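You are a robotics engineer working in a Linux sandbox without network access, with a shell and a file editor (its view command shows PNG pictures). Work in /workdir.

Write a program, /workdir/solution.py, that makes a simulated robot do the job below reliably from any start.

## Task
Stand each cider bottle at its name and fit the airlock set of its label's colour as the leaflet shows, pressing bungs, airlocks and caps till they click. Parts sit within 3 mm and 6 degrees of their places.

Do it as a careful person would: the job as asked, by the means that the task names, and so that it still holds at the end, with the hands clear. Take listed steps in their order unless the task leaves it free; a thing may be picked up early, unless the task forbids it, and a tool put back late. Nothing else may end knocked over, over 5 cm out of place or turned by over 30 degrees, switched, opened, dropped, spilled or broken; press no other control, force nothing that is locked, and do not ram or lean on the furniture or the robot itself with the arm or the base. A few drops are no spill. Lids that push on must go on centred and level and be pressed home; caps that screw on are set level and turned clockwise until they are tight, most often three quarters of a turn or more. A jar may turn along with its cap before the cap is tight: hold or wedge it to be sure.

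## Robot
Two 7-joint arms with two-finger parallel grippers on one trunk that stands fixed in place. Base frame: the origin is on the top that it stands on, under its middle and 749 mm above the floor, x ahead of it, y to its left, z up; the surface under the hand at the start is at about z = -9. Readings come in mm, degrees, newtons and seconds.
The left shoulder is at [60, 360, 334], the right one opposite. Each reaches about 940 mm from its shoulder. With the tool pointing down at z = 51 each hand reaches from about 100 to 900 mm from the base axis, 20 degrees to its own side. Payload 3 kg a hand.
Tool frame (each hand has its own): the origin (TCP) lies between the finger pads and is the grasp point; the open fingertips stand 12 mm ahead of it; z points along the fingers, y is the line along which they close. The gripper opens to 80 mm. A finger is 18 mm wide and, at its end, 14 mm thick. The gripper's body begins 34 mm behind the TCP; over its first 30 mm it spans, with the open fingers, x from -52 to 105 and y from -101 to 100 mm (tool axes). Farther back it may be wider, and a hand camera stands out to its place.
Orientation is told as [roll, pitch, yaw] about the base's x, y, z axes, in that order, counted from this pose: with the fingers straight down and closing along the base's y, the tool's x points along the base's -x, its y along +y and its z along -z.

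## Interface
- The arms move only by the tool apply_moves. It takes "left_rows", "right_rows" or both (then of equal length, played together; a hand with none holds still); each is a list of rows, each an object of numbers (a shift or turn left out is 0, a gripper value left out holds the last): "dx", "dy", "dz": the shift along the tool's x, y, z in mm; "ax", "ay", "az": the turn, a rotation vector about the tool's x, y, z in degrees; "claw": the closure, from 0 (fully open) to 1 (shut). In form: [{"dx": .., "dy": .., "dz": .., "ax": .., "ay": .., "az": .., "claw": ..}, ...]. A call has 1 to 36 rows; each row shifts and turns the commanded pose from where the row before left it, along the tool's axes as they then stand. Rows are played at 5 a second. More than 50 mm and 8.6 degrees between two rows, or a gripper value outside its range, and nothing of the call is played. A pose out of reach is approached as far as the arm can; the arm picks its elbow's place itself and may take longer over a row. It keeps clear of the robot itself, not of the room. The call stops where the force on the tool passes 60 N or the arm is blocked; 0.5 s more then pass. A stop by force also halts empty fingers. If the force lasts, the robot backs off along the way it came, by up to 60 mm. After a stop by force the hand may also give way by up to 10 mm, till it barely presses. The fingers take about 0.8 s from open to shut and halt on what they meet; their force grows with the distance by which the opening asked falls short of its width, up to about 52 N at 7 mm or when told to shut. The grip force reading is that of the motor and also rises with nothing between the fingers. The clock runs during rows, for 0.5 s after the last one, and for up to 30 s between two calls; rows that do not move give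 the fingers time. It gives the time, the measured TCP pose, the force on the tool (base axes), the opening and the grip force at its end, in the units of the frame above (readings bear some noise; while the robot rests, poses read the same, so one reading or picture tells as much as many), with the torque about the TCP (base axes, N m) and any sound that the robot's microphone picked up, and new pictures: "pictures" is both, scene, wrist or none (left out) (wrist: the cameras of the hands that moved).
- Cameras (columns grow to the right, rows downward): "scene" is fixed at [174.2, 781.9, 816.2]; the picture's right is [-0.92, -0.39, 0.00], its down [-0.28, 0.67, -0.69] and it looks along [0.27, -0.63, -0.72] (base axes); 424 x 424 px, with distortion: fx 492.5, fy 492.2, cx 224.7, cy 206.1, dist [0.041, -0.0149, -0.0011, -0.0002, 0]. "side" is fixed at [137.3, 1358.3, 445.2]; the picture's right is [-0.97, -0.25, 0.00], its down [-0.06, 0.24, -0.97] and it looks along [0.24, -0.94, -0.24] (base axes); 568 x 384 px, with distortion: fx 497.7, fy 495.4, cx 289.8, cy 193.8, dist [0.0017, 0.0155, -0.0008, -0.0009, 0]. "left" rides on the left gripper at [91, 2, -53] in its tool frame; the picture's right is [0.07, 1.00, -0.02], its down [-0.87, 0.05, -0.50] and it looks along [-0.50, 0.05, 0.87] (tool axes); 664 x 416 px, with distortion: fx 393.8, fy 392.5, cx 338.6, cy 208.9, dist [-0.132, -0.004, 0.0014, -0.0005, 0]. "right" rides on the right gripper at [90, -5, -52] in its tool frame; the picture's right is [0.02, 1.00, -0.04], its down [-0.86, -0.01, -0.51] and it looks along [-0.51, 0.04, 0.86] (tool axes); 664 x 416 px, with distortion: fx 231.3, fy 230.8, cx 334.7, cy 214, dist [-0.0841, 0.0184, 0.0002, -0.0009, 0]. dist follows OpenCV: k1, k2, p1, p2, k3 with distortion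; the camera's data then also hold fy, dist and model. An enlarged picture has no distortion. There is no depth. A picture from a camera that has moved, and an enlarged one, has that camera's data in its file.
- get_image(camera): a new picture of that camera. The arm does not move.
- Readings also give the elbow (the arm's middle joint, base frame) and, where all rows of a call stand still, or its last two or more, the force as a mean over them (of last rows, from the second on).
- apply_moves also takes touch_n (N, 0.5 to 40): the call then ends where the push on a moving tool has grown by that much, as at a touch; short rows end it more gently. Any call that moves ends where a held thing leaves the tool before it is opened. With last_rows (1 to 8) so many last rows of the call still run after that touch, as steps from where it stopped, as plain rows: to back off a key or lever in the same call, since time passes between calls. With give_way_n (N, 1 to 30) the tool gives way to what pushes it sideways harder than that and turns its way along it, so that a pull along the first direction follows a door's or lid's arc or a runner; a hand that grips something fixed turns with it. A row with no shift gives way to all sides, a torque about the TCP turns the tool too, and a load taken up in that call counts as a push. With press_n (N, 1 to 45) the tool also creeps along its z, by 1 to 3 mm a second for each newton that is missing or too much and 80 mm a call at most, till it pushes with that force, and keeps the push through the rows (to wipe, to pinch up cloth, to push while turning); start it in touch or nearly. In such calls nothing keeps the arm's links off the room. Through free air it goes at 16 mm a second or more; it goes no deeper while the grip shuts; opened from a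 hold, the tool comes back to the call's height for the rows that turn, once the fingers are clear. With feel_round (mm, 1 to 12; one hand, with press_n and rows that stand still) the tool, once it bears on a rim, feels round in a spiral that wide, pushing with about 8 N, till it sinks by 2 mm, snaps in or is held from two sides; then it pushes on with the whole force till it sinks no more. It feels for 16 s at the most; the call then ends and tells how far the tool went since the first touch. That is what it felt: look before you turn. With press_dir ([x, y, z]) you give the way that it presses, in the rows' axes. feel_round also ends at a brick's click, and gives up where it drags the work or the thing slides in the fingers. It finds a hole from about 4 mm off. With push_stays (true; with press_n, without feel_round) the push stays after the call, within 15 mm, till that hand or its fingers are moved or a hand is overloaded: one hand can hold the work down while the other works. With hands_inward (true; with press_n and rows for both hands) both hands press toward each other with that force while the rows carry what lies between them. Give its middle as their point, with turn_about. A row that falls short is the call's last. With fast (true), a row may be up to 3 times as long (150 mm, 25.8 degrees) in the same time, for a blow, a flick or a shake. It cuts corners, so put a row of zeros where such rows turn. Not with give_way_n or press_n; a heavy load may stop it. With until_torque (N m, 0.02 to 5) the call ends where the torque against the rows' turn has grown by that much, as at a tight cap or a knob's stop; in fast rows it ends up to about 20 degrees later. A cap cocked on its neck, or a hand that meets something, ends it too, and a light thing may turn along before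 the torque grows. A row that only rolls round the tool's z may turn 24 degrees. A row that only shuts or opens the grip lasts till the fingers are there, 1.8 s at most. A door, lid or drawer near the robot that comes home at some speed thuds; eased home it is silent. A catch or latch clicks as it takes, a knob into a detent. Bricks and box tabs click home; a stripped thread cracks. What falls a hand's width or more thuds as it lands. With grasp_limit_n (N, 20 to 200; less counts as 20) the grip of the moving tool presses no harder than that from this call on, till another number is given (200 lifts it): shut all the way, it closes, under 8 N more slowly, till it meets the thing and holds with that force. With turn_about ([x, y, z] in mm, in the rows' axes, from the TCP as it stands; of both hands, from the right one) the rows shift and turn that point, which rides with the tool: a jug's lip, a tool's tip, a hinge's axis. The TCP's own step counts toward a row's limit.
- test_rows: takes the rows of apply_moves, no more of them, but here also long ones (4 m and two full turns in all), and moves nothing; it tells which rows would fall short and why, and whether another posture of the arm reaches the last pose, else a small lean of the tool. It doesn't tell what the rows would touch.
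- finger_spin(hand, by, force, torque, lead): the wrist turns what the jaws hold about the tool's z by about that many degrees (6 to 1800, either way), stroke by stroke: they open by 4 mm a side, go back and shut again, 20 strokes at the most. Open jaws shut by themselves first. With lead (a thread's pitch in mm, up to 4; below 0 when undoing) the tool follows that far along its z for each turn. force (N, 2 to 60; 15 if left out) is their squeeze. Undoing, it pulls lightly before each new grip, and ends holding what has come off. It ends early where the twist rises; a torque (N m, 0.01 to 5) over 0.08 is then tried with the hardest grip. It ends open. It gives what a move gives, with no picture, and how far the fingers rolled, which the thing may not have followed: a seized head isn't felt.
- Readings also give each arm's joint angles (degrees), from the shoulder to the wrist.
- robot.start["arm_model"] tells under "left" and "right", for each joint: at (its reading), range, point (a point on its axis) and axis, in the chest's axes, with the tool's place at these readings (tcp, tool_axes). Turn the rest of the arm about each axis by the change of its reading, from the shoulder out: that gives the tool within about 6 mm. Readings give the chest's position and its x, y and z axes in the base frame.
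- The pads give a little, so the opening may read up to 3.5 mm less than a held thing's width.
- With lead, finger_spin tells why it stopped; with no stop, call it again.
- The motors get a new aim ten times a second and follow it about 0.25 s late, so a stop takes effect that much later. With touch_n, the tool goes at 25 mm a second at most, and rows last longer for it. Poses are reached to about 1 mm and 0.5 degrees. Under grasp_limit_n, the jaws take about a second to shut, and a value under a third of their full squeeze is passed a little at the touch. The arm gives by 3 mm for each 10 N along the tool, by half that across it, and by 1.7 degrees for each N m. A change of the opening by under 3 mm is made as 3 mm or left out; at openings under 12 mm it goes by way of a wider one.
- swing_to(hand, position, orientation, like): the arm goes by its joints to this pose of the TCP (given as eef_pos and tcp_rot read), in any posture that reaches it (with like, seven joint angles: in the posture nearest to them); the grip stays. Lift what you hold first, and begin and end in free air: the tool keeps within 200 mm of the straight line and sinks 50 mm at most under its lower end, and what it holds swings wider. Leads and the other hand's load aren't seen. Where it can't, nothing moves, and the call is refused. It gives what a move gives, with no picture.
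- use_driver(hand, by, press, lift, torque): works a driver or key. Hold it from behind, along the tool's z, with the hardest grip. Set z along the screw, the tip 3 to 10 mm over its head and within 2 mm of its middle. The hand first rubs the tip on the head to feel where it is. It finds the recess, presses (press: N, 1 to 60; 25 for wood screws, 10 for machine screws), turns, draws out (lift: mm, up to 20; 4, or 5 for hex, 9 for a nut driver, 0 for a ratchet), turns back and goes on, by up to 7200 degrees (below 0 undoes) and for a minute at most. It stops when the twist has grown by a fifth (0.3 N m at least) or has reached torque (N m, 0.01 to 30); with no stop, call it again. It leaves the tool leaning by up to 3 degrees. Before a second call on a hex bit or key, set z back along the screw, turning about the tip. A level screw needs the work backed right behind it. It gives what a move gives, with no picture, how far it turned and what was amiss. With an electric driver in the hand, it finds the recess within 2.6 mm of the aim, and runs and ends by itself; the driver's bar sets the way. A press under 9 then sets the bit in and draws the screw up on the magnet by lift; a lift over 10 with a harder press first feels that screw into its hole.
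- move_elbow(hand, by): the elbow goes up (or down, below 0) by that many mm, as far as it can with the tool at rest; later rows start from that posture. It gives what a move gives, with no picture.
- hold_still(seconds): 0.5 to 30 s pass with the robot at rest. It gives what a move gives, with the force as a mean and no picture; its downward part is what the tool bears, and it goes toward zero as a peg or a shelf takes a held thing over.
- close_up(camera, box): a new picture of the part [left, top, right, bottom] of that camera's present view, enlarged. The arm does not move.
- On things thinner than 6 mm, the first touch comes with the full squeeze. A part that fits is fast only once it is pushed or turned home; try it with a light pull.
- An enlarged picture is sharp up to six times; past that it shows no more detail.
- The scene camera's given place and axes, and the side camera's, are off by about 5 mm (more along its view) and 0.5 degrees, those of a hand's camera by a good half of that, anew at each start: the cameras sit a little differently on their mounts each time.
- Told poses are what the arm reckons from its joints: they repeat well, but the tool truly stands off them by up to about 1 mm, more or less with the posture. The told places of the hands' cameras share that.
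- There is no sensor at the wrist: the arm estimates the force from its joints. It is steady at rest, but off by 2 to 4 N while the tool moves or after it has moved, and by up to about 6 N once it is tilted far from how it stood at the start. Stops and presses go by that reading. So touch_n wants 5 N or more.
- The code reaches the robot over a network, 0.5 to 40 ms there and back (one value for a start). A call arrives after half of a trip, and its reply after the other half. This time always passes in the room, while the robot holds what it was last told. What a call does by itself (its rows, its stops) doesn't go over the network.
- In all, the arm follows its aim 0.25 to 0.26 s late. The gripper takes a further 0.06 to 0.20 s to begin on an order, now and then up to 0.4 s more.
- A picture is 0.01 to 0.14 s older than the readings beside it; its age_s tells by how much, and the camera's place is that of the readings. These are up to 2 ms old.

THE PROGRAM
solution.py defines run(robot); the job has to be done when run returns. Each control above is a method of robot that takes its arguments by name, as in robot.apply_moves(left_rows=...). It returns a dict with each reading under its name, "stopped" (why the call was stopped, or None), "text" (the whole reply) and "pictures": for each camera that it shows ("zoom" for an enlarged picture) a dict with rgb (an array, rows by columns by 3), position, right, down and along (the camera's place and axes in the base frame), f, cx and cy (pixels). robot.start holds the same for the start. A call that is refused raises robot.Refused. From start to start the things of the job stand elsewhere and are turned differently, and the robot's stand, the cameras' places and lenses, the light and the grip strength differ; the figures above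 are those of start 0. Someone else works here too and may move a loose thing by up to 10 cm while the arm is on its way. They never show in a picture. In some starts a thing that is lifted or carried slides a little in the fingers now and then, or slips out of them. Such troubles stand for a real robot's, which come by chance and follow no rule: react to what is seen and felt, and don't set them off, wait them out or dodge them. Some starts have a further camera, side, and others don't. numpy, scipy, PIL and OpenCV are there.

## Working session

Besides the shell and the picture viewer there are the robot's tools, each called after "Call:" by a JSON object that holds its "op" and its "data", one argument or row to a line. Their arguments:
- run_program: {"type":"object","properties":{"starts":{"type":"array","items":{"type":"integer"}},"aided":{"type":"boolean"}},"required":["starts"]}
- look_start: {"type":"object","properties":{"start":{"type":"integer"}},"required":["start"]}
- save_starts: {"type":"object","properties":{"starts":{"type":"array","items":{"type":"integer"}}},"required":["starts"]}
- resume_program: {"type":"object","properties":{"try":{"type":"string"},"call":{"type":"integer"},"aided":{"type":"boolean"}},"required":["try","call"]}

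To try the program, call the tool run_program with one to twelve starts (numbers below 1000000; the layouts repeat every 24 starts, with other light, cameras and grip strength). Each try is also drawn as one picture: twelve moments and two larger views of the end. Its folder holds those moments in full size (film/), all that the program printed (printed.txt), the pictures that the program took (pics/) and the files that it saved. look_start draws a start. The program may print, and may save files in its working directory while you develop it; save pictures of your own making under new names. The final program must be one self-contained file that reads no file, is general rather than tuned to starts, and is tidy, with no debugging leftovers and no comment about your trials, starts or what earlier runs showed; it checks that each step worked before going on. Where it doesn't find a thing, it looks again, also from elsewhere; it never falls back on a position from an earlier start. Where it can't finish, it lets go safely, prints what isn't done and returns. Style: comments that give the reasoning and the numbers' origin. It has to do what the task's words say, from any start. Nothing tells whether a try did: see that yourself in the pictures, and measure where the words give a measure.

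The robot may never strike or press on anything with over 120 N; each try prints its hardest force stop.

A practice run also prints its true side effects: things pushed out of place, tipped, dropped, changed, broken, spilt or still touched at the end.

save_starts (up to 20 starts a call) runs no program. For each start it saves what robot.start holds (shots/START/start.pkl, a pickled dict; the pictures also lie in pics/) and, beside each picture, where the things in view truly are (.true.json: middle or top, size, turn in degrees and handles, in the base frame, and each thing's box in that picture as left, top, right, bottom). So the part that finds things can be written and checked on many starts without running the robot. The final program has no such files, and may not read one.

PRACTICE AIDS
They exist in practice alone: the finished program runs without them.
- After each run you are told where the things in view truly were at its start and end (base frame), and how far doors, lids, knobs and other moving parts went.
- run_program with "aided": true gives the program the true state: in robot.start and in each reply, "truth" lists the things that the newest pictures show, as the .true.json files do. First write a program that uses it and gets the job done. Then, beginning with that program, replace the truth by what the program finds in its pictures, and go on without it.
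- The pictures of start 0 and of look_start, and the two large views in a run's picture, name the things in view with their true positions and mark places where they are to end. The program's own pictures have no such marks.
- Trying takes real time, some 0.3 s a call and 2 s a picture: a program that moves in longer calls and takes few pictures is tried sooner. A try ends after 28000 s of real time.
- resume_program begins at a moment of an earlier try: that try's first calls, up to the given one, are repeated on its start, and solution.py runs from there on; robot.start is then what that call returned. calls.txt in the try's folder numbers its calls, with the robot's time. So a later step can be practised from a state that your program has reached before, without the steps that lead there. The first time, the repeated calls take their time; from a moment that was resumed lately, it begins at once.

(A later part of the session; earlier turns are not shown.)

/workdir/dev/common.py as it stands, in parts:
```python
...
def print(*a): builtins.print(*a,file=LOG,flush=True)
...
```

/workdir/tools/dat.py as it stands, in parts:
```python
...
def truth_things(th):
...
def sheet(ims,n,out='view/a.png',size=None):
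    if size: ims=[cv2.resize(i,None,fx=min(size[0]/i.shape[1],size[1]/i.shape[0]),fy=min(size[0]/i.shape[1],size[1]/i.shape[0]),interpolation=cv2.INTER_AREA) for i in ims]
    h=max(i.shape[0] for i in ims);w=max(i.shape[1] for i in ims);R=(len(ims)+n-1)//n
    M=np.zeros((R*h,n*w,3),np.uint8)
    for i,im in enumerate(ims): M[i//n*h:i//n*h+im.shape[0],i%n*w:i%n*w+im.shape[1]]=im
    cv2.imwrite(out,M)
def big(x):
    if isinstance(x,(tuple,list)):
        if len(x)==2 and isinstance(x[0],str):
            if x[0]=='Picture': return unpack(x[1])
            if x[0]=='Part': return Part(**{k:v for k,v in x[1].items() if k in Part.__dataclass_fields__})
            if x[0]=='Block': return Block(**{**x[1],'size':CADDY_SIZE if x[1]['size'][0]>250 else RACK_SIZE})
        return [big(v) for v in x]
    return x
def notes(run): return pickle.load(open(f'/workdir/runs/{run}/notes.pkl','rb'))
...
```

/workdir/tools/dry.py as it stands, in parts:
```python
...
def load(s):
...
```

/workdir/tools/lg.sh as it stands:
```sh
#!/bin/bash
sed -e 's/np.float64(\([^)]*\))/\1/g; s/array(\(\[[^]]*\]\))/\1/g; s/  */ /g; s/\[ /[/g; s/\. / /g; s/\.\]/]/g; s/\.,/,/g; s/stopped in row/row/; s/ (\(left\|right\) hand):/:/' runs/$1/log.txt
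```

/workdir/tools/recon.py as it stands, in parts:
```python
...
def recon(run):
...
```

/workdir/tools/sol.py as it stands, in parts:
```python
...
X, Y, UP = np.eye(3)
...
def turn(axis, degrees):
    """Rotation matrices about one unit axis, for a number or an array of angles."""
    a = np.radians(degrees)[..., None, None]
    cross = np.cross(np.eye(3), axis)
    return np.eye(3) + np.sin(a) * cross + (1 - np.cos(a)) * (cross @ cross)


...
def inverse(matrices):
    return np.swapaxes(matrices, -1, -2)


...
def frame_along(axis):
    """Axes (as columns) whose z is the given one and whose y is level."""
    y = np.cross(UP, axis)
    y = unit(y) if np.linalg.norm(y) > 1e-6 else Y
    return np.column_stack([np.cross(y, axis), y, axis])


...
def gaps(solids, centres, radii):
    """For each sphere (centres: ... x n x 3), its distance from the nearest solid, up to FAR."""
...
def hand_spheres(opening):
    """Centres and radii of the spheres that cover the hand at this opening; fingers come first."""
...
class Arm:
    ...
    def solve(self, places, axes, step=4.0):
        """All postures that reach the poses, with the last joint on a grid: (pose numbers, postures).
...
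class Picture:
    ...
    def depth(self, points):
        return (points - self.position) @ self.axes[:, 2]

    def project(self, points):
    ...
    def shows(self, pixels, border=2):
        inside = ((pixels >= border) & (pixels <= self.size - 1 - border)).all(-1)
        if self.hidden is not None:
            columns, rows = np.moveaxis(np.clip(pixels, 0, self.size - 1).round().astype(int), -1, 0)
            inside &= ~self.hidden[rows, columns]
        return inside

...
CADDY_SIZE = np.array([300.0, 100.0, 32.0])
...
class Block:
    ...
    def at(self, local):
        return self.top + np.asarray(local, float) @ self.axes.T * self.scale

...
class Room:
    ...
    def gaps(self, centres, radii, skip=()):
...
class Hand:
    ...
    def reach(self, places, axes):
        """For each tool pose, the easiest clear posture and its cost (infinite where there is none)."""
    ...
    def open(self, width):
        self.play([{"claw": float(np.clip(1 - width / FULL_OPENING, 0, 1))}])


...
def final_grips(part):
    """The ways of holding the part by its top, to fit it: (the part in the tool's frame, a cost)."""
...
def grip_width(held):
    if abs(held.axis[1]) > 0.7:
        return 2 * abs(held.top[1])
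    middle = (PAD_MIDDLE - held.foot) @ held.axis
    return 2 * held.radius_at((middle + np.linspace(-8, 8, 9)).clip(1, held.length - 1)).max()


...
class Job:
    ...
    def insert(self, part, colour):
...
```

```bash
cd /workdir && cat tools/offs.py; python3 tools/offs.py runs/034_* runs/035_* 2>&1 | tail -30; python3 - <<'EOF'
import pickle
N=pickle.load(open('runs/035_start2058/notes.pkl','rb'))
print([t for t in N[-1][2] if 'bell' in t['name'] or t['name']=='red airlock'])
EOF
```

```text
import sys,glob,os,pickle;import numpy as np
from collections import Counter
out={'bell':[],'bottle':[],'tilt':Counter()}
for d in sorted(sum((glob.glob(a) for a in sys.argv[1:]),[])):
    try: N=pickle.load(open(d+'/notes.pkl','rb'))
    except Exception: continue
    B={};W={};T={}
    for t,x,tr in N:
        A=[a for a in tr if a['name'].endswith(' airlock') and a['centre'][2]>150]
        for b in tr:
            if b['name']=='airlock bell':
                for a in A:
                    v=np.subtract(b['centre'],a['centre'])
                    if np.hypot(*v[:2])<8 and v[2]<16: B[a['name']]=(*v,b['tilt'])
            if b['name'].endswith('cider bottle'):
                for c in tr:
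                    if 'caddy' in c['name']:
                        y=np.radians(c['yaw']);v=np.subtract(b['centre'],c['centre'])[:2]@np.array([[np.cos(y),-np.sin(y)],[np.sin(y),np.cos(y)]])
                        if np.hypot(*v)<6: W[b['name']]=v
            if 'bell' not in b['name']: T[b['name']]=(b['tilt'],b['centre'][2])
    out['bell']+=B.values();out['bottle']+=W.values();out['tilt'].update((n.split()[-1],t) for n,(t,z) in T.items() if z>68)
b=np.array(out['bell']);print(len(b),'bell r',sorted(Counter(np.hypot(b[:,0],b[:,1]).round(1).tolist()).items()),'dz',Counter(b[:,2].tolist()),'tilt',Counter(b[:,3].tolist()))
w=np.array(out['bottle']);print(len(w),'middle bottle r',sorted(Counter(np.hypot(*w.T).round(1).tolist()).items()),w.mean(0));print(sorted(out['tilt'].items()))
71 bell r [(0.0, 12), (1.0, 19), (1.4, 11), (2.0, 13), (2.2, 15), (3.2, 1)] dz Counter({10.0: 41, 9.0: 30}) tilt Counter({0.0: 70, 1.0: 1})
24 middle bottle r [(0.0, 4), (1.0, 12), (1.4, 7), (2.2, 1)] [ 0.21308526 -0.28433263]
[(('airlock', 0), 71), (('bottle', 0), 72), (('bung', 0), 72), (('cap', 0), 70)]
[{'name': 'airlock bell', 'centre': [263.0, -224.0, 198.0], 'size': [23.0, 23.0, 34.0], 'yaw': 137.0, 'tilt': 0, 'foot_top_z': [181.0, 215.0]}, {'name': 'airlock bell', 'centre': [195.0, -151.0, 198.0], 'size': [23.0, 23.0, 34.0], 'yaw': 91.0, 'tilt': 0, 'foot_top_z': [181.0, 215.0]}, {'name': 'airlock bell', 'centre': [332.0, -296.0, 198.0], 'size': [23.0, 23.0, 34.0], 'yaw': 32.0, 'tilt': 0, 'foot_top_z': [181.0, 215.0]}, {'name': 'red airlock', 'centre': [335.0, -295.0, 188.0], 'size': [33.0, 33.0, 84.0], 'yaw': 155.0, 'tilt': 0, 'foot_top_z': [146.0, 230.0]}]
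```

Call:
{"op": "run_program", "data": {
  "starts": [2046,3024,3025,3027,3030,3031,3032,3034,3035,3036,3037,3038],
  "aided": true
}}

```text
start 2046: the program ran to its end; ended at 1142 s after 931 calls; force stops 0; side effects: none; picture: runs/036_start2046/film.png
truly, at the start (base frame, mm): bottle caddy middle [184.0, 136.0, 15.0], turned 96.0 degrees; apple cider bottle middle [209.0, 395.0, 70.0], turned 66.0 degrees; airlock bell middle [437.0, -75.0, 16.0], turned 71.0 degrees; pear cider bottle middle [456.0, 432.0, 70.0], turned 0.0 degrees; airlock bell middle [408.0, -22.0, 16.0], turned 124.0 degrees; cherry cider bottle middle [488.0, 512.0, 70.0], turned -133.0 degrees; airlock bell middle [341.0, -369.0, 16.0], turned 112.0 degrees; green bung middle [282.0, -101.0, 12.0], turned 145.0 degrees; green airlock middle [363.0, -305.0, 47.0], turned 16.0 degrees; green airlock cap middle [88.0, -138.0, 5.0], turned 106.0 degrees; yellow bung middle [152.0, -191.0, 12.0], turned -81.0 degrees; yellow airlock middle [555.0, -90.0, 15.0], turned 22.0 degrees; yellow airlock cap middle [198.0, -275.0, 5.0], turned 68.0 degrees; red bung middle [330.0, 63.0, 12.0], turned 51.0 degrees; red airlock middle [487.0, -210.0, 15.0], turned 80.0 degrees; red airlock cap middle [355.0, -85.0, 5.0], turned 164.0 degrees
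truly, at the end (base frame, mm): bottle caddy middle [185.0, 137.0, 15.0], turned 96.0 degrees; apple cider bottle middle [194.0, 44.0, 78.0], turned 76.0 degrees; airlock bell middle [194.0, 43.0, 187.0], turned 11.0 degrees; pear cider bottle middle [185.0, 138.0, 78.0], turned -80.0 degrees; airlock bell middle [183.0, 138.0, 187.0], turned 145.0 degrees; cherry cider bottle middle [175.0, 230.0, 78.0], turned 137.0 degrees; airlock bell middle [175.0, 231.0, 187.0], turned -38.0 degrees; green bung middle [194.0, 44.0, 147.0], turned 107.0 degrees; green airlock middle [194.0, 44.0, 178.0], turned 176.0 degrees; green airlock cap middle [194.0, 44.0, 215.0], turned -174.0 degrees; yellow bung middle [185.0, 138.0, 147.0], turned -142.0 degrees; yellow airlock middle [185.0, 138.0, 178.0], turned 21.0 degrees; yellow airlock cap middle [185.0, 138.0, 215.0], turned -2.0 degrees; red bung middle [175.0, 230.0, 147.0], turned 32.0 degrees; red airlock middle [175.0, 230.0, 178.0], turned -40.0 degrees; red airlock cap middle [175.0, 230.0, 215.0], turned 83.0 degrees

start 3024: the program ran to its end; ended at 1128 s after 923 calls; force stops 0; side effects: none; picture: runs/036_start3024/film.png
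truly, at the start (base frame, mm): bottle caddy middle [336.0, 257.0, 7.0], turned -106.0 degrees; apple cider bottle middle [408.0, 469.0, 65.0], turned 79.0 degrees; airlock bell middle [467.0, 183.0, 8.0], turned 66.0 degrees; pear cider bottle middle [507.0, 368.0, 65.0], turned 163.0 degrees; airlock bell middle [315.0, -4.0, 8.0], turned 6.0 degrees; cherry cider bottle middle [513.0, 473.0, 65.0], turned 155.0 degrees; airlock bell middle [462.0, -268.0, 8.0], turned 161.0 degrees; green bung middle [341.0, 48.0, 4.0], turned 72.0 degrees; green airlock middle [336.0, -245.0, 7.0], turned -36.0 degrees; green airlock cap middle [160.0, -167.0, -3.0], turned 158.0 degrees; yellow bung middle [161.0, 100.0, 4.0], turned 27.0 degrees; yellow airlock middle [479.0, -20.0, 7.0], turned -22.0 degrees; yellow airlock cap middle [261.0, 59.0, -3.0], turned 117.0 degrees; red bung middle [394.0, 45.0, 4.0], turned -124.0 degrees; red airlock middle [494.0, -166.0, 7.0], turned 88.0 degrees; red airlock cap middle [334.0, -314.0, -3.0], turned -109.0 degrees
truly, at the end (base frame, mm): bottle caddy middle [336.0, 257.0, 7.0], turned -106.0 degrees; apple cider bottle middle [363.0, 354.0, 73.0], turned 70.0 degrees; airlock bell middle [311.0, 163.0, 189.0], turned 0.0 degrees; pear cider bottle middle [338.0, 258.0, 73.0], turned -177.0 degrees; airlock bell middle [363.0, 353.0, 189.0], turned 76.0 degrees; cherry cider bottle middle [310.0, 162.0, 73.0], turned 75.0 degrees; airlock bell middle [338.0, 259.0, 189.0], turned -79.0 degrees; green bung middle [363.0, 354.0, 147.0], turned -48.0 degrees; green airlock middle [363.0, 354.0, 180.0], turned 40.0 degrees; green airlock cap middle [363.0, 354.0, 218.0], turned 158.0 degrees; yellow bung middle [338.0,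 258.0, 147.0], turned -106.0 degrees; yellow airlock middle [338.0, 258.0, 180.0], turned -41.0 degrees; yellow airlock cap middle [338.0, 258.0, 218.0], turned -173.0 degrees; red bung middle [310.0, 162.0, 147.0], turned 152.0 degrees; red airlock middle [310.0, 162.0, 180.0], turned -49.0 degrees; red airlock cap middle [310.0, 162.0, 218.0], turned 103.0 degrees

start 3025: the program ran to its end; ended at 1062 s after 858 calls; force stops 0; side effects: none; picture: runs/036_start3025/film.png
truly, at the start (base frame, mm): bottle caddy middle [232.0, 139.0, 15.0], turned -96.0 degrees; apple cider bottle middle [328.0, 431.0, 73.0], turned -54.0 degrees; airlock bell middle [495.0, 67.0, 16.0], turned 104.0 degrees; pear cider bottle middle [526.0, 333.0, 73.0], turned -71.0 degrees; airlock bell middle [178.0, -122.0, 16.0], turned -101.0 degrees; cherry cider bottle middle [254.0, 475.0, 73.0], turned 75.0 degrees; airlock bell middle [219.0, -225.0, 16.0], turned -117.0 degrees; green bung middle [347.0, -98.0, 12.0], turned -111.0 degrees; green airlock middle [473.0, -321.0, 15.0], turned -158.0 degrees; green airlock cap middle [342.0, -220.0, 5.0], turned -68.0 degrees; yellow bung middle [340.0, 93.0, 12.0], turned 158.0 degrees; yellow airlock middle [483.0, -132.0, 15.0], turned 70.0 degrees; yellow airlock cap middle [286.0, -367.0, 5.0], turned -120.0 degrees; red bung middle [454.0, 16.0, 12.0], turned -130.0 degrees; red airlock middle [519.0, -238.0, 15.0], turned -45.0 degrees; red airlock cap middle [138.0, -215.0, 5.0], turned -146.0 degrees
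truly, at the end (base frame, mm): bottle caddy middle [232.0, 139.0, 15.0], turned -96.0 degrees; apple cider bottle middle [244.0, 238.0, 80.0], turned 16.0 degrees; airlock bell middle [223.0, 43.0, 195.0], turned 173.0 degrees; pear cider bottle middle [231.0, 140.0, 80.0], turned 56.0 degrees; airlock bell middle [245.0, 238.0, 195.0], turned -94.0 degrees; cherry cider bottle middle [223.0, 43.0, 80.0], turned -13.0 degrees; airlock bell middle [232.0, 138.0, 195.0], turned -166.0 degrees; green bung middle [244.0, 238.0, 153.0], turned -161.0 degrees; green airlock middle [244.0, 238.0, 186.0], turned 33.0 degrees; green airlock cap middle [244.0, 238.0, 224.0], turned 102.0 degrees; yellow bung middle [231.0, 140.0, 153.0], turned -168.0 degrees; yellow airlock middle [231.0, 140.0, 186.0], turned 7.0 degrees; yellow airlock cap middle [231.0, 140.0, 224.0], turned 120.0 degrees; red bung middle [223.0, 43.0, 153.0], turned -14.0 degrees; red airlock middle [223.0, 43.0, 186.0], turned 40.0 degrees; red airlock cap middle [223.0, 43.0, 224.0], turned 114.0 degrees

start 3027: the program ran to its end; ended at 1131 s after 896 calls; force stops 0; side effects: none; picture: runs/036_start3027/film.png
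truly, at the start (base frame, mm): bottle caddy middle [283.0, 86.0, 12.0], turned -92.0 degrees; apple cider bottle middle [295.0, 514.0, 68.0], turned 154.0 degrees; airlock bell middle [191.0, 38.0, 13.0], turned 86.0 degrees; pear cider bottle middle [511.0, 376.0, 68.0], turned -167.0 degrees; airlock bell middle [406.0, -3.0, 13.0], turned -31.0 degrees; cherry cider bottle middle [311.0, 351.0, 68.0], turned 9.0 degrees; airlock bell middle [91.0, -111.0, 13.0], turned 15.0 degrees; green bung middle [118.0, -44.0, 9.0], turned 107.0 degrees; green airlock middle [500.0, -258.0, 12.0], turned -68.0 degrees; green airlock cap middle [197.0, -229.0, 2.0], turned 121.0 degrees; yellow bung middle [409.0, 132.0, 9.0], turned 131.0 degrees; yellow airlock middle [500.0, -68.0, 12.0], turned -120.0 degrees; yellow airlock cap middle [304.0, -332.0, 2.0], turned -140.0 degrees; red bung middle [252.0, -170.0, 9.0], turned -160.0 degrees; red airlock middle [368.0, -117.0, 12.0], turned 66.0 degrees; red airlock cap middle [286.0, -241.0, 2.0], turned -115.0 degrees
truly, at the end (base frame, mm): bottle caddy middle [283.0, 85.0, 12.0], turned -92.0 degrees; apple cider bottle middle [286.0, 181.0, 75.0], turned 74.0 degrees; airlock bell middle [280.0, -9.0, 186.0], turned 165.0 degrees; pear cider bottle middle [282.0, 86.0, 75.0], turned 152.0 degrees; airlock bell middle [287.0, 180.0, 186.0], turned -17.0 degrees; cherry cider bottle middle [279.0, -11.0, 75.0], turned 61.0 degrees; airlock bell middle [282.0, 85.0, 186.0], turned -83.0 degrees; green bung middle [286.0, 181.0, 146.0], turned 122.0 degrees; green airlock middle [286.0, 181.0, 177.0], turned 10.0 degrees; green airlock cap middle [286.0, 181.0, 214.0], turned 40.0 degrees; yellow bung middle [282.0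, 86.0, 146.0], turned 115.0 degrees; yellow airlock middle [282.0, 86.0, 177.0], turned 41.0 degrees; yellow airlock cap middle [282.0, 86.0, 214.0], turned 50.0 degrees; red bung middle [279.0, -11.0, 146.0], turned -169.0 degrees; red airlock middle [279.0, -11.0, 177.0], turned -20.0 degrees; red airlock cap middle [279.0, -11.0, 214.0], turned 105.0 degrees

start 3030: the program ran to its end; ended at 1134 s after 932 calls; force stops 0; side effects: none; picture: runs/036_start3030/film.png
truly, at the start (base frame, mm): bottle caddy middle [184.0, 136.0, 15.0], turned 96.0 degrees; apple cider bottle middle [209.0, 395.0, 70.0], turned 66.0 degrees; airlock bell middle [437.0, -75.0, 16.0], turned 71.0 degrees; pear cider bottle middle [456.0, 432.0, 70.0], turned 0.0 degrees; airlock bell middle [408.0, -22.0, 16.0], turned 124.0 degrees; cherry cider bottle middle [488.0, 512.0, 70.0], turned -133.0 degrees; airlock bell middle [341.0, -369.0, 16.0], turned 112.0 degrees; green bung middle [282.0, -101.0, 12.0], turned 145.0 degrees; green airlock middle [363.0, -305.0, 47.0], turned 16.0 degrees; green airlock cap middle [88.0, -138.0, 5.0], turned 106.0 degrees; yellow bung middle [152.0, -191.0, 12.0], turned -81.0 degrees; yellow airlock middle [555.0, -90.0, 15.0], turned 22.0 degrees; yellow airlock cap middle [198.0, -275.0, 5.0], turned 68.0 degrees; red bung middle [330.0, 63.0, 12.0], turned 51.0 degrees; red airlock middle [487.0, -210.0, 15.0], turned 80.0 degrees; red airlock cap middle [355.0, -85.0, 5.0], turned 164.0 degrees
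truly, at the end (base frame, mm): bottle caddy middle [185.0, 137.0, 15.0], turned 96.0 degrees; apple cider bottle middle [193.0, 44.0, 78.0], turned 76.0 degrees; airlock bell middle [183.0, 138.0, 187.0], turned 18.0 degrees; pear cider bottle middle [184.0, 137.0, 78.0], turned -80.0 degrees; airlock bell middle [175.0, 228.0, 187.0], turned 108.0 degrees; cherry cider bottle middle [174.0, 229.0, 78.0], turned 147.0 degrees; airlock bell middle [193.0, 44.0, 187.0], turned -18.0 degrees; green bung middle [193.0, 44.0, 147.0], turned 108.0 degrees; green airlock middle [193.0, 44.0, 178.0], turned 176.0 degrees; green airlock cap middle [193.0, 44.0, 215.0], turned -103.0 degrees; yellow bung middle [184.0, 137.0, 147.0], turned -153.0 degrees; yellow airlock middle [184.0, 137.0, 178.0], turned 20.0 degrees; yellow airlock cap middle [184.0, 137.0, 215.0], turned -2.0 degrees; red bung middle [174.0, 229.0, 147.0], turned -104.0 degrees; red airlock middle [174.0, 229.0, 178.0], turned -39.0 degrees; red airlock cap middle [174.0, 229.0, 215.0], turned 84.0 degrees

start 3031: the program ran to its end; ended at 946 s after 795 calls; force stops 0; side effects: none; picture: runs/036_start3031/film.png
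truly, at the start (base frame, mm): bottle caddy middle [394.0, 66.0, 9.0], turned -4.0 degrees; apple cider bottle middle [347.0, 509.0, 63.0], turned -34.0 degrees; airlock bell middle [316.0, -18.0, 10.0], turned 98.0 degrees; pear cider bottle middle [420.0, 384.0, 63.0], turned 37.0 degrees; airlock bell middle [409.0, -13.0, 10.0], turned 18.0 degrees; cherry cider bottle middle [154.0, 251.0, 63.0], turned -15.0 degrees; airlock bell middle [148.0, 68.0, 10.0], turned -132.0 degrees; green bung middle [442.0, 256.0, 6.0], turned 98.0 degrees; green airlock middle [375.0, -331.0, 9.0], turned -46.0 degrees; green airlock cap middle [163.0, -256.0, -1.0], turned -173.0 degrees; yellow bung middle [240.0, -123.0, 6.0], turned 90.0 degrees; yellow airlock middle [358.0, -77.0, 9.0], turned -82.0 degrees; yellow airlock cap middle [294.0, -240.0, -1.0], turned 21.0 degrees; red bung middle [122.0, -25.0, 6.0], turned -43.0 degrees; red airlock middle [507.0, -108.0, 9.0], turned 95.0 degrees; red airlock cap middle [102.0, -195.0, -1.0], turned -170.0 degrees
truly, at the end (base frame, mm): bottle caddy middle [394.0, 66.0, 9.0], turned -4.0 degrees; apple cider bottle middle [301.0, 72.0, 71.0], turned -113.0 degrees; airlock bell middle [302.0, 73.0, 179.0], turned -169.0 degrees; pear cider bottle middle [395.0, 65.0, 71.0], turned -123.0 degrees; airlock bell middle [397.0, 64.0, 179.0], turned 125.0 degrees; cherry cider bottle middle [487.0, 60.0, 71.0], turned 14.0 degrees; airlock bell middle [489.0, 61.0, 179.0], turned 151.0 degrees; green bung middle [301.0, 72.0, 140.0], turned 59.0 degrees; green airlock middle [301.0, 72.0, 170.0], turned 39.0 degrees; green airlock cap middle [301.0, 72.0, 206.0], turned 96.0 degrees; yellow bung middle [395.0, 65.0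, 140.0], turned 119.0 degrees; yellow airlock middle [395.0, 65.0, 170.0], turned -20.0 degrees; yellow airlock cap middle [395.0, 65.0, 206.0], turned -119.0 degrees; red bung middle [487.0, 60.0, 140.0], turned -42.0 degrees; red airlock middle [487.0, 60.0, 170.0], turned -30.0 degrees; red airlock cap middle [487.0, 60.0, 206.0], turned 150.0 degrees

start 3032: the program ran to its end; ended at 956 s after 785 calls; force stops 0; side effects: none; picture: runs/036_start3032/film.png
truly, at the start (base frame, mm): bottle caddy middle [321.0, 197.0, 10.0], turned -92.0 degrees; apple cider bottle middle [283.0, 591.0, 66.0], turned -29.0 degrees; airlock bell middle [164.0, -63.0, 11.0], turned 95.0 degrees; pear cider bottle middle [288.0, 394.0, 66.0], turned -142.0 degrees; airlock bell middle [456.0, 153.0, 11.0], turned -113.0 degrees; cherry cider bottle middle [411.0, 422.0, 66.0], turned -159.0 degrees; airlock bell middle [104.0, 90.0, 11.0], turned 56.0 degrees; green bung middle [219.0, -96.0, 7.0], turned 18.0 degrees; green airlock middle [585.0, -106.0, 10.0], turned -156.0 degrees; green airlock cap middle [262.0, -260.0, 0.0], turned 46.0 degrees; yellow bung middle [188.0, 105.0, 7.0], turned 67.0 degrees; yellow airlock middle [384.0, -34.0, 10.0], turned 82.0 degrees; yellow airlock cap middle [323.0, -153.0, 0.0], turned 126.0 degrees; red bung middle [334.0, -47.0, 7.0], turned -80.0 degrees; red airlock middle [554.0, -5.0, 10.0], turned 125.0 degrees; red airlock cap middle [143.0, -201.0, 0.0], turned -1.0 degrees
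truly, at the end (base frame, mm): bottle caddy middle [322.0, 197.0, 10.0], turned -92.0 degrees; apple cider bottle middle [324.0, 292.0, 74.0], turned -100.0 degrees; airlock bell middle [323.0, 292.0, 186.0], turned -94.0 degrees; pear cider bottle middle [321.0, 196.0, 74.0], turned -101.0 degrees; airlock bell middle [322.0, 197.0, 186.0], turned -147.0 degrees; cherry cider bottle middle [319.0, 100.0, 74.0], turned 142.0 degrees; airlock bell middle [319.0, 100.0, 186.0], turned 57.0 degrees; green bung middle [324.0, 292.0, 145.0], turned 8.0 degrees; green airlock middle [324.0, 292.0, 177.0], turned 30.0 degrees; green airlock cap middle [324.0, 292.0, 214.0], turned -64.0 degrees; yellow bung middle [321.0, 196.0, 145.0], turned -143.0 degrees; yellow airlock middle [321.0, 196.0, 177.0], turned -10.0 degrees; yellow airlock cap middle [321.0, 196.0, 214.0], turned -144.0 degrees; red bung middle [319.0, 100.0, 145.0], turned -90.0 degrees; red airlock middle [319.0, 100.0, 177.0], turned -20.0 degrees; red airlock cap middle [319.0, 100.0, 214.0], turned -81.0 degrees

start 3034: the program ran to its end; ended at 1051 s after 827 calls; force stops 0; side effects: none; picture: runs/036_start3034/film.png
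truly, at the start (base frame, mm): bottle caddy middle [283.0, 214.0, 10.0], turned -88.0 degrees; apple cider bottle middle [440.0, 336.0, 67.0], turned 16.0 degrees; airlock bell middle [130.0, -89.0, 11.0], turned -17.0 degrees; pear cider bottle middle [308.0, 418.0, 67.0], turned -6.0 degrees; airlock bell middle [422.0, 225.0, 11.0], turned 83.0 degrees; cherry cider bottle middle [311.0, 599.0, 67.0], turned -38.0 degrees; airlock bell middle [467.0, 140.0, 11.0], turned 165.0 degrees; green bung middle [377.0, 331.0, 7.0], turned -48.0 degrees; green airlock middle [546.0, -209.0, 10.0], turned -57.0 degrees; green airlock cap middle [119.0, -221.0, 0.0], turned 84.0 degrees; yellow bung middle [118.0, 50.0, 7.0], turned -167.0 degrees; yellow airlock middle [458.0, -47.0, 43.0], turned -50.0 degrees; yellow airlock cap middle [232.0, -87.0, 0.0], turned -81.0 degrees; red bung middle [307.0, 20.0, 7.0], turned 63.0 degrees; red airlock middle [494.0, -101.0, 43.0], turned -168.0 degrees; red airlock cap middle [396.0, -186.0, 0.0], turned 22.0 degrees
truly, at the end (base frame, mm): bottle caddy middle [284.0, 214.0, 10.0], turned -88.0 degrees; apple cider bottle middle [281.0, 313.0, 75.0], turned 97.0 degrees; airlock bell middle [130.0, -89.0, 11.0], turned -17.0 degrees; pear cider bottle middle [282.0, 214.0, 75.0], turned 64.0 degrees; airlock bell middle [281.0, 314.0, 189.0], turned 122.0 degrees; cherry cider bottle middle [288.0, 118.0, 75.0], turned -128.0 degrees; airlock bell middle [287.0, 119.0, 189.0], turned -34.0 degrees; green bung middle [281.0, 313.0, 147.0], turned -37.0 degrees; green airlock middle [281.0, 313.0, 179.0], turned 5.0 degrees; green airlock cap middle [281.0, 313.0, 217.0], turned 15.0 degrees; yellow bung middle [61.0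, 51.0, 7.0], turned -165.0 degrees; yellow airlock middle [458.0, -47.0, 43.0], turned -50.0 degrees; yellow airlock cap middle [232.0, -87.0, 0.0], turned -81.0 degrees; red bung middle [288.0, 118.0, 147.0], turned 78.0 degrees; red airlock middle [288.0, 118.0, 179.0], turned -88.0 degrees; red airlock cap middle [288.0, 118.0, 217.0], turned 123.0 degrees

start 3035: the program ran to its end; ended at 1049 s after 865 calls; force stops 0; side effects: none; picture: runs/036_start3035/film.png
truly, at the start (base frame, mm): bottle caddy middle [165.0, 91.0, 13.0], turned -100.0 degrees; apple cider bottle middle [413.0, 298.0, 69.0], turned -174.0 degrees; airlock bell middle [320.0, -57.0, 14.0], turned 168.0 degrees; pear cider bottle middle [301.0, 342.0, 69.0], turned 96.0 degrees; airlock bell middle [302.0, 136.0, 14.0], turned -46.0 degrees; cherry cider bottle middle [381.0, 478.0, 69.0], turned -50.0 degrees; airlock bell middle [361.0, -43.0, 14.0], turned 74.0 degrees; green bung middle [357.0, 250.0, 11.0], turned 76.0 degrees; green airlock middle [516.0, -356.0, 14.0], turned 11.0 degrees; green airlock cap middle [346.0, -185.0, 4.0], turned 43.0 degrees; yellow bung middle [149.0, -99.0, 11.0], turned -87.0 degrees; yellow airlock middle [518.0, -73.0, 14.0], turned -179.0 degrees; yellow airlock cap middle [156.0, -204.0, 4.0], turned 6.0 degrees; red bung middle [238.0, -214.0, 11.0], turned -110.0 degrees; red airlock middle [565.0, -164.0, 14.0], turned -57.0 degrees; red airlock cap middle [242.0, -410.0, 4.0], turned 100.0 degrees
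truly, at the end (base frame, mm): bottle caddy middle [165.0, 91.0, 13.0], turned -100.0 degrees; apple cider bottle middle [183.0, 185.0, 76.0], turned -145.0 degrees; airlock bell middle [147.0, -2.0, 186.0], turned -61.0 degrees; pear cider bottle middle [164.0, 90.0, 76.0], turned 146.0 degrees; airlock bell middle [163.0, 92.0, 186.0], turned 43.0 degrees; cherry cider bottle middle [148.0, -1.0, 76.0], turned -151.0 degrees; airlock bell middle [183.0, 185.0, 186.0], turned -27.0 degrees; green bung middle [183.0, 185.0, 146.0], turned 94.0 degrees; green airlock middle [183.0, 185.0, 177.0], turned 12.0 degrees; green airlock cap middle [183.0, 185.0, 213.0], turned -17.0 degrees; yellow bung middle [164.0, 90.0, 146.0], turned -88.0 degrees; yellow airlock middle [164.0, 90.0, 177.0], turned 10.0 degrees; yellow airlock cap middle [164.0, 90.0, 213.0], turned -85.0 degrees; red bung middle [148.0, -1.0, 146.0], turned -6.0 degrees; red airlock middle [148.0, -1.0, 177.0], turned -61.0 degrees; red airlock cap middle [148.0, -1.0, 213.0], turned -120.0 degrees

start 3036: the program ran to its end; ended at 1315 s after 1087 calls; force stops 0; side effects: none; picture: runs/036_start3036/film.png
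truly, at the start (base frame, mm): bottle caddy middle [212.0, -101.0, 12.0], turned -3.0 degrees; apple cider bottle middle [183.0, 233.0, 68.0], turned 38.0 degrees; airlock bell middle [280.0, -249.0, 13.0], turned -35.0 degrees; pear cider bottle middle [448.0, 11.0, 68.0], turned 107.0 degrees; airlock bell middle [424.0, -73.0, 13.0], turned 146.0 degrees; cherry cider bottle middle [193.0, 81.0, 68.0], turned 32.0 degrees; airlock bell middle [352.0, -289.0, 13.0], turned -26.0 degrees; green bung middle [48.0, -498.0, 9.0], turned -51.0 degrees; green airlock middle [371.0, -614.0, 13.0], turned -61.0 degrees; green airlock cap middle [361.0, -396.0, 3.0], turned -83.0 degrees; yellow bung middle [215.0, -402.0, 9.0], turned 130.0 degrees; yellow airlock middle [492.0, -398.0, 44.0], turned 1.0 degrees; yellow airlock cap middle [284.0, -626.0, 3.0], turned 103.0 degrees; red bung middle [363.0, -489.0, 9.0], turned 27.0 degrees; red airlock middle [456.0, -464.0, 12.0], turned -158.0 degrees; red airlock cap middle [60.0, -606.0, 3.0], turned -129.0 degrees
truly, at the end (base frame, mm): bottle caddy middle [212.0, -101.0, 12.0], turned -3.0 degrees; apple cider bottle middle [116.0, -98.0, 76.0], turned 148.0 degrees; airlock bell middle [212.0, -104.0, 186.0], turned -106.0 degrees; pear cider bottle middle [212.0, -102.0, 76.0], turned -143.0 degrees; airlock bell middle [309.0, -107.0, 186.0], turned -124.0 degrees; cherry cider bottle middle [307.0, -107.0, 76.0], turned 114.0 degrees; airlock bell middle [116.0, -99.0, 186.0], turned -15.0 degrees; green bung middle [116.0, -98.0, 146.0], turned 9.0 degrees; green airlock middle [116.0, -98.0, 177.0], turned 90.0 degrees; green airlock cap middle [116.0, -98.0, 214.0], turned 100.0 degrees; yellow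 bung middle [212.0, -102.0, 146.0], turned -119.0 degrees; yellow airlock middle [212.0, -102.0, 177.0], turned 132.0 degrees; yellow airlock cap middle [212.0, -102.0, 214.0], turned -142.0 degrees; red bung middle [307.0, -107.0, 146.0], turned 107.0 degrees; red airlock middle [307.0, -107.0, 177.0], turned -8.0 degrees; red airlock cap middle [307.0, -107.0, 214.0], turned 0.0 degrees

start 3037: the program ran to its end; ended at 1046 s after 854 calls; force stops 0; side effects: none; picture: runs/036_start3037/film.png
truly, at the start (base frame, mm): bottle caddy middle [206.0, 92.0, 14.0], turned -86.0 degrees; apple cider bottle middle [195.0, 409.0, 72.0], turned 77.0 degrees; airlock bell middle [349.0, 221.0, 15.0], turned -112.0 degrees; pear cider bottle middle [390.0, 336.0, 72.0], turned -109.0 degrees; airlock bell middle [352.0, -50.0, 15.0], turned -151.0 degrees; cherry cider bottle middle [282.0, 529.0, 72.0], turned -48.0 degrees; airlock bell middle [499.0, 155.0, 15.0], turned 179.0 degrees; green bung middle [375.0, 171.0, 11.0], turned 74.0 degrees; green airlock middle [472.0, -317.0, 14.0], turned -84.0 degrees; green airlock cap middle [189.0, -233.0, 4.0], turned 104.0 degrees; yellow bung middle [108.0, -71.0, 11.0], turned -172.0 degrees; yellow airlock middle [536.0, -15.0, 14.0], turned 110.0 degrees; yellow airlock cap middle [336.0, -253.0, 4.0], turned -15.0 degrees; red bung middle [195.0, -141.0, 11.0], turned 63.0 degrees; red airlock middle [442.0, -86.0, 47.0], turned 40.0 degrees; red airlock cap middle [367.0, -162.0, 4.0], turned -54.0 degrees
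truly, at the end (base frame, mm): bottle caddy middle [176.0, 33.0, 14.0], turned -85.0 degrees; apple cider bottle middle [169.0, 129.0, 79.0], turned 97.0 degrees; airlock bell middle [349.0, 221.0, 15.0], turned -112.0 degrees; pear cider bottle middle [176.0, 33.0, 79.0], turned -69.0 degrees; airlock bell middle [169.0, 130.0, 194.0], turned 151.0 degrees; cherry cider bottle middle [185.0, -65.0, 79.0], turned -158.0 degrees; airlock bell middle [186.0, -64.0, 194.0], turned 96.0 degrees; green bung middle [169.0, 129.0, 152.0], turned 84.0 degrees; green airlock middle [169.0, 129.0, 184.0], turned -7.0 degrees; green airlock cap middle [169.0, 129.0, 222.0], turned 43.0 degrees; yellow bung middle [108.0, -71.0, 11.0], turned -172.0 degrees; yellow airlock middle [536.0, -15.0, 14.0], turned 110.0 degrees; yellow airlock cap middle [336.0, -253.0, 4.0], turned -15.0 degrees; red bung middle [185.0, -65.0, 152.0], turned 122.0 degrees; red airlock middle [185.0, -65.0, 184.0], turned -71.0 degrees; red airlock cap middle [185.0, -65.0, 222.0], turned -113.0 degrees

start 3038: the program ran to its end; ended at 1003 s after 856 calls; force stops 0; side effects: none; picture: runs/036_start3038/film.png
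truly, at the start (base frame, mm): bottle caddy middle [406.0, 122.0, 13.0], turned 86.0 degrees; apple cider bottle middle [195.0, 301.0, 71.0], turned -128.0 degrees; airlock bell middle [474.0, -14.0, 14.0], turned -7.0 degrees; pear cider bottle middle [511.0, 425.0, 71.0], turned -133.0 degrees; airlock bell middle [208.0, 59.0, 14.0], turned -60.0 degrees; cherry cider bottle middle [412.0, 374.0, 71.0], turned 103.0 degrees; airlock bell middle [536.0, 47.0, 14.0], turned -92.0 degrees; green bung middle [183.0, -57.0, 10.0], turned -81.0 degrees; green airlock middle [445.0, -327.0, 14.0], turned -128.0 degrees; green airlock cap middle [169.0, -158.0, 3.0], turned -101.0 degrees; yellow bung middle [317.0, -36.0, 10.0], turned 77.0 degrees; yellow airlock middle [499.0, -112.0, 14.0], turned 32.0 degrees; yellow airlock cap middle [268.0, -326.0, 3.0], turned -112.0 degrees; red bung middle [253.0, -159.0, 10.0], turned -62.0 degrees; red airlock middle [537.0, -203.0, 14.0], turned -17.0 degrees; red airlock cap middle [231.0, -77.0, 3.0], turned 96.0 degrees
truly, at the end (base frame, mm): bottle caddy middle [407.0, 122.0, 13.0], turned 86.0 degrees; apple cider bottle middle [401.0, 24.0, 78.0], turned -127.0 degrees; airlock bell middle [408.0, 121.0, 193.0], turned 10.0 degrees; pear cider bottle middle [406.0, 121.0, 78.0], turned 77.0 degrees; airlock bell middle [415.0, 220.0, 193.0], turned -78.0 degrees; cherry cider bottle middle [415.0, 219.0, 78.0], turned 163.0 degrees; airlock bell middle [402.0, 22.0, 193.0], turned -124.0 degrees; green bung middle [401.0, 24.0, 151.0], turned -12.0 degrees; green airlock middle [401.0, 24.0, 183.0], turned -20.0 degrees; green airlock cap middle [401.0, 24.0, 221.0], turned -71.0 degrees; yellow bung middle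 [406.0, 121.0, 151.0], turned 160.0 degrees; yellow airlock middle [406.0, 121.0, 183.0], turned -8.0 degrees; yellow airlock cap middle [406.0, 121.0, 221.0], turned 157.0 degrees; red bung middle [415.0, 219.0, 151.0], turned -175.0 degrees; red airlock middle [415.0, 219.0, 183.0], turned 32.0 degrees; red airlock cap middle [415.0, 219.0, 221.0], turned 16.0 degrees
```

```bash
cd /workdir && W=420 python3 tools/sm.py runs/036_* | sed 's/#[0-9]* \(meas\|load\) [^|]*t-\?[0-9] *|\?//g'; cat tools/showl.py; for s in 3034 3037; do bash tools/lg.sh 036_start$s | grep -E "examine|search|Setback" | uniq | head -8 | cut -c1-140; done
```

```text
== start2046 s0.935 cal0.99/14 rack0.96 min0.36 DONE3 ref1 cpu77: #6 examine green airlock 3 0.67 [363.2 -304.8 47. ] [0. 0. 1.] |  y-airlock r9.4/90*
== start3024 s0.988 cal0.99/14 rack1.0 min0.59 DONE3 ref0 cpu85: y-airlock r8.6/90* | r-airlock l8.5/90*
== start3025 s0.980 cal0.99/16 rack1.0 min0.51 DONE3 ref0 cpu81: !yellow bung is not in fingers. | #28 examine yellow bung 3 0.77 [433.6 86. 12.1] [-1. 0.1 -0. ] | y-airlock l7.5/0* | g-airlock l7.8/0* | 
== start3027 s0.947 cal1.0/16 rack1.0 min0.6 DONE3 ref0 cpu82: #24 FELT [-0.1 -3.7 23.3] | !red bottle did not find its seat. |   r-airlock l8.0/90* | !white bell is not where it was. | #81 examine white bell 2 0.72 [96.9 -209.1 13.2] [0. -0. 1.]
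== start3030 s0.936 cal0.98/14 rack0.96 min0.41 DONE3 ref0 cpu78: #6 examine green airlock 3 0.8 [362.5 -304.8 45.9] [0. -0. 1.] | !red bung is not in fingers. | #45 examine red bung 3 0.93 [288.6 -12.2 10.7] [0.9 0.1 0.4] |  y-airlock r9.3/90* | 
== start3031 s0.925 cal1.0/16 rack1.0 min0.7 DONE3 ref0 cpu68: y-airlock r9.8/-90*
== start3032 s0.956 cal1.0/16 rack0.99 min0.64 DONE3 ref0 cpu71: g-airlock l10.0/90*
== start3034 s0.973 cal0.99/16 rack0.94 min0.29 DONE2 ref0 cpu124: #6 examine yellow airlock 3 0.84 [457.3 -46.9 42.5] [0. 0. 1.] | #8 examine red airlock 3 0.81 [493.3 -100.5 42.8] [-0. -0. 1.] | !yellow bung is not where it was. | #33 examine yellow bung 3 0.7 [60.9 51.7 6.4] [0. -0. 1.] | !no hand can get at yellow bung and bring it to its place x13 | g-airlock l9.6/0* |  PEAR: NOT DONE: BUNG, AIRLOCK, BELL, CAP.
== start3035 s0.935 cal1.0/16 rack1.0 min0.62 DONE3 ref0 cpu71: r-airlock r8.1/90* |  
== start3036 s0.946 cal0.99/16 rack0.99 min0.28 DONE3 ref0 cpu103: #6 examine yellow airlock 3 0.83 [492.6 -398. 44.6] [-0. 0. 1.] | 333 apply r 384.7 [194.7 80.9 185.3] w 0.0 stopped in row 5 (right hand): held thing left t | !red bottle is not in fingers. | #24 examine red bottle 3 0.87 [290.2 43.3 27.1] [0.9 -0.4 -0. ] | r-bottle r2.4/-90* |  2 | #50 FELT [-4. 3. 5.2] | g-bun
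== start3037 s0.977 cal0.46/16 rack0.96 min0.34 DONE2 ref0 cpu116: !views of caddy do not agree. | #8 examine red airlock 3 0.76 [443.1 -86.5 47. ] [-0. 0. 1.] | !no hand can get at yellow bung and bring it to its place x14 | PEAR: NOT DONE: BUNG, AIRLOCK, BELL, CAP.
== start3038 s0.974 cal0.97/16 rack0.99 min0.7 DONE3 ref0 cpu71:  r-airlock l7.7/90*
import sys;sys.path.insert(0,'/workdir/tools')
from dat import *
ims=[];N=None
for a in sys.argv[1:]:
    if 'start' in a: run=a;N=notes(run);continue
    tag,d,tr=N[int(a)];d=big(d);pic=d[0]
    im=pic.rgb[:,:,::-1].copy();im[pic.hidden]=im[pic.hidden]*(1,.8,.8)
    for t,c in zip(d[1:3],((255,255,0),(255,0,255))):
        P=t.outline(pic.position)[0];P=P[pic.depth(P)>20]
        for u in pic.project(P): cv2.circle(im,(int(u[0]*4),int(u[1]*4)),7,c,-1,cv2.LINE_AA,2)
    ims.append(label(im,f'{run[4:]} {a} {tag}'))
sheet(ims,3,size=(500,400))
#5 search yellow airlock 0 0.53 [455.6 -47.7 43 ] [0 0 1] 
#6 examine yellow airlock 3 0.84 [457.3 -46.9 42.5] [0 0 1] 
#7 search red airlock 2 0.43 [492.5 -99.9 43 ] [0 0 1] 
#8 examine red airlock 3 0.81 [493.3 -100.5 42.8] [-0 -0 1] 
Setback with the yellow bung: the yellow bung is not where it was.
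#32 search yellow bung 0 0.98 [60 51 6.2] [0 0 1] 
#33 examine yellow bung 3 0.7 [60.9 51.7 6.4] [0 -0 1] 
Setback with the yellow bung: no hand can get at the yellow bung and bring it to its place.
#7 search red airlock 2 0.46 [443.8 -86.6 47 ] [0 0 1] 
#8 examine red airlock 3 0.76 [443.1 -86.5 47 ] [-0 0 1] 
Setback with the yellow bung: no hand can get at the yellow bung and bring it to its place.
```

```bash
cd /workdir && cat > /tmp/v.py <<'EOF'
import sys;sys.path.insert(0,'/workdir/tools')
from recon import *
ims=[]
N=notes('036_start3034');d=big(N[33][1]);ims+=[p.rgb[:,:,::-1] for p in d[0][:2]];ims.append(big(N[32][1])[0].rgb[:,:,::-1])
N=notes('036_start3037');near=[big(x) for t,x,_ in N if t=='calibrated'][-1][2]
c=[p for p in near if p.depth(np.array([108,-71,11.]))>30 and p.shows(p.project(np.array([108,-71,11.])))]
c.sort(key=lambda p:np.linalg.norm(p.project(np.array([60,-30,30.]))-p.size/2)/p.focal[0])
ims+=[p.rgb[:,:,::-1] for p in c[:3]]
sheet(ims,3,size=(440,280))
EOF
python3 /tmp/v.py
```

```text
(no output)
```

View /workdir/view/a.png

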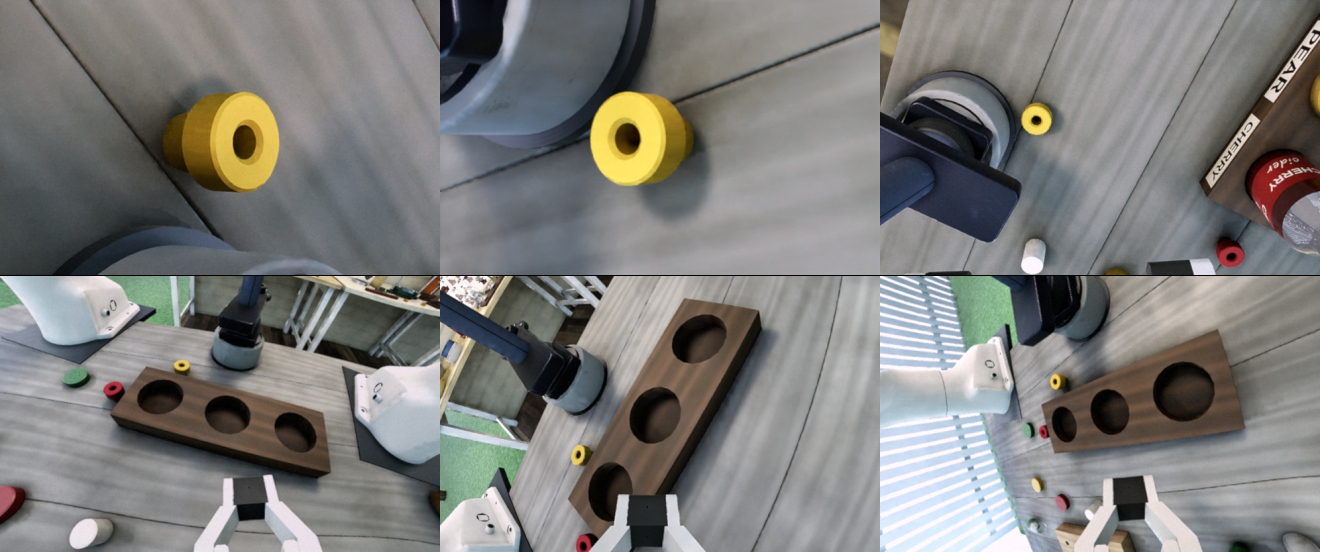

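```bash
cd /workdir && cat > tools/state.py <<'EOF'
import sys;sys.path.insert(0,'/workdir/tools')
from recon import *
def state(run,n):
    """room with the true parts at note n"""
    room,L,R,views,N=recon(run)
    T={}
    for t,x,tr in N[:n+1]:
        bells=[q for q in tr if 'bell' in q['name']]
        if len(bells)==3: T.update({('b',i):q for i,q in enumerate(bells)})
        T.update({q['name']:q for q in tr if 'bell' not in q['name']})
    room.caddy,room.parts,_=truth_things(list(T.values()));room.table=room.caddy.at(-CADDY_SIZE*UP)[2]
    for p in room.parts:
        if abs(p.axis[2])<.99: p.foot,p.axis=p.middle-turn(UP,-90.)@p.axis*p.length/2,turn(UP,-90.)@p.axis
        if min(np.linalg.norm((p.foot-room.caddy.at(w*100*X))[:2]) for w in(-1,0,1))<6: p.state='fitted'
    return room,L,R,N
def get(room,name): return [p for p in room.parts if str(p)==name][0]
EOF
cat > /tmp/w.py <<'EOF'
import sys;sys.path.insert(0,'/workdir/tools')
from state import *
for run,n in(('036_start3034',33),('036_start3037',30)):
    room,L,R,N=state(run,n);part=get(room,'yellow bung');print(run,part.middle,[str(p) for p in room.parts if p.state=='fitted'])
    rows=[]
    for held,c in final_grips(part):
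        opening=grip_width(held)+11;az=np.arange(0,360,5.)
        axes=frame_along(part.axis)@turn(UP,az)@frame_along(held.axis).T;places=part.foot-axes@held.foot
        centres,radii=hand_spheres(opening);sp=places[:,None]+centres@inverse(axes)
        tab=(sp[...,2]-radii-room.table)[:,20:].min(1)
        g=np.array([np.minimum(room.gaps(sp+r*UP,radii,[part]).min(1),tab) for r in(0,12,28,50)])
        gb=np.array([np.minimum(room.gaps(sp+8*UP-r*axes[:,None,:,2],radii,[part]).min(1),tab) for r in(0,12,28,50)])
        for h in(L,R):
            pose,post=h.arm.solve(places,axes);ik=np.isin(np.arange(len(az)),pose);co=h.reach(places,axes)[1];ch=h.reach(places+50*UP,axes)[1]
            for i in np.nonzero((g[0]>-3)&ik)[0]: rows.append((round(g[:,i].min()),round(g[0,i]),round(gb[:,i].min()),h.name[0],round(np.degrees(np.arcsin(-held.axis[0]))),(-axes[i,:2,2]).round(1).tolist(),round(float(co[i]),1),round(float(ch[i]),1)))
    print(len(rows),'gap(all rises), gap at grip, gap back; hand, slant, from, cost at grip, at hover')
    for r in sorted(rows,key=lambda r:(-min(r[1],4)-5*np.isfinite(r[6]),-r[0]))[:9]: print('  ',r)
EOF
python3 /tmp/w.py
```

```text
036_start3034 [61. 51.  7.] ['green bottle', 'yellow bottle', 'red bottle']
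97 gap(all rises), gap at grip, gap back; hand, slant, from, cost at grip, at hover
   (-3, 6, 6, 'r', -55, [0.4, 0.7], 0.6, 1.0)
   (-4, 7, 12, 'l', -55, [0.6, 0.6], 4.8, 4.9)
   (-4, 7, 10, 'l', -55, [0.5, 0.6], 4.7, 5.5)
   (-4, 7, 12, 'r', -55, [0.6, 0.6], 1.3, 0.4)
   (-4, 7, 10, 'r', -55, [0.5, 0.6], 0.5, 0.6)
   (-4, 7, 8, 'r', -55, [0.5, 0.7], 0.3, 0.6)
   (-3, 3, 3, 'r', -62, [0.4, 0.8], 0.8, 1.2)
   (-5, 3, 3, 'r', -62, [0.5, 0.7], 0.7, 0.9)
   (-8, 2, 9, 'l', -49, [0.6, 0.4], 3.5, 5.1)
036_start3037 [108. -71.  11.] ['green bottle', 'yellow bottle', 'red bottle']
0 gap(all rises), gap at grip, gap back; hand, slant, from, cost at grip, at hover
```

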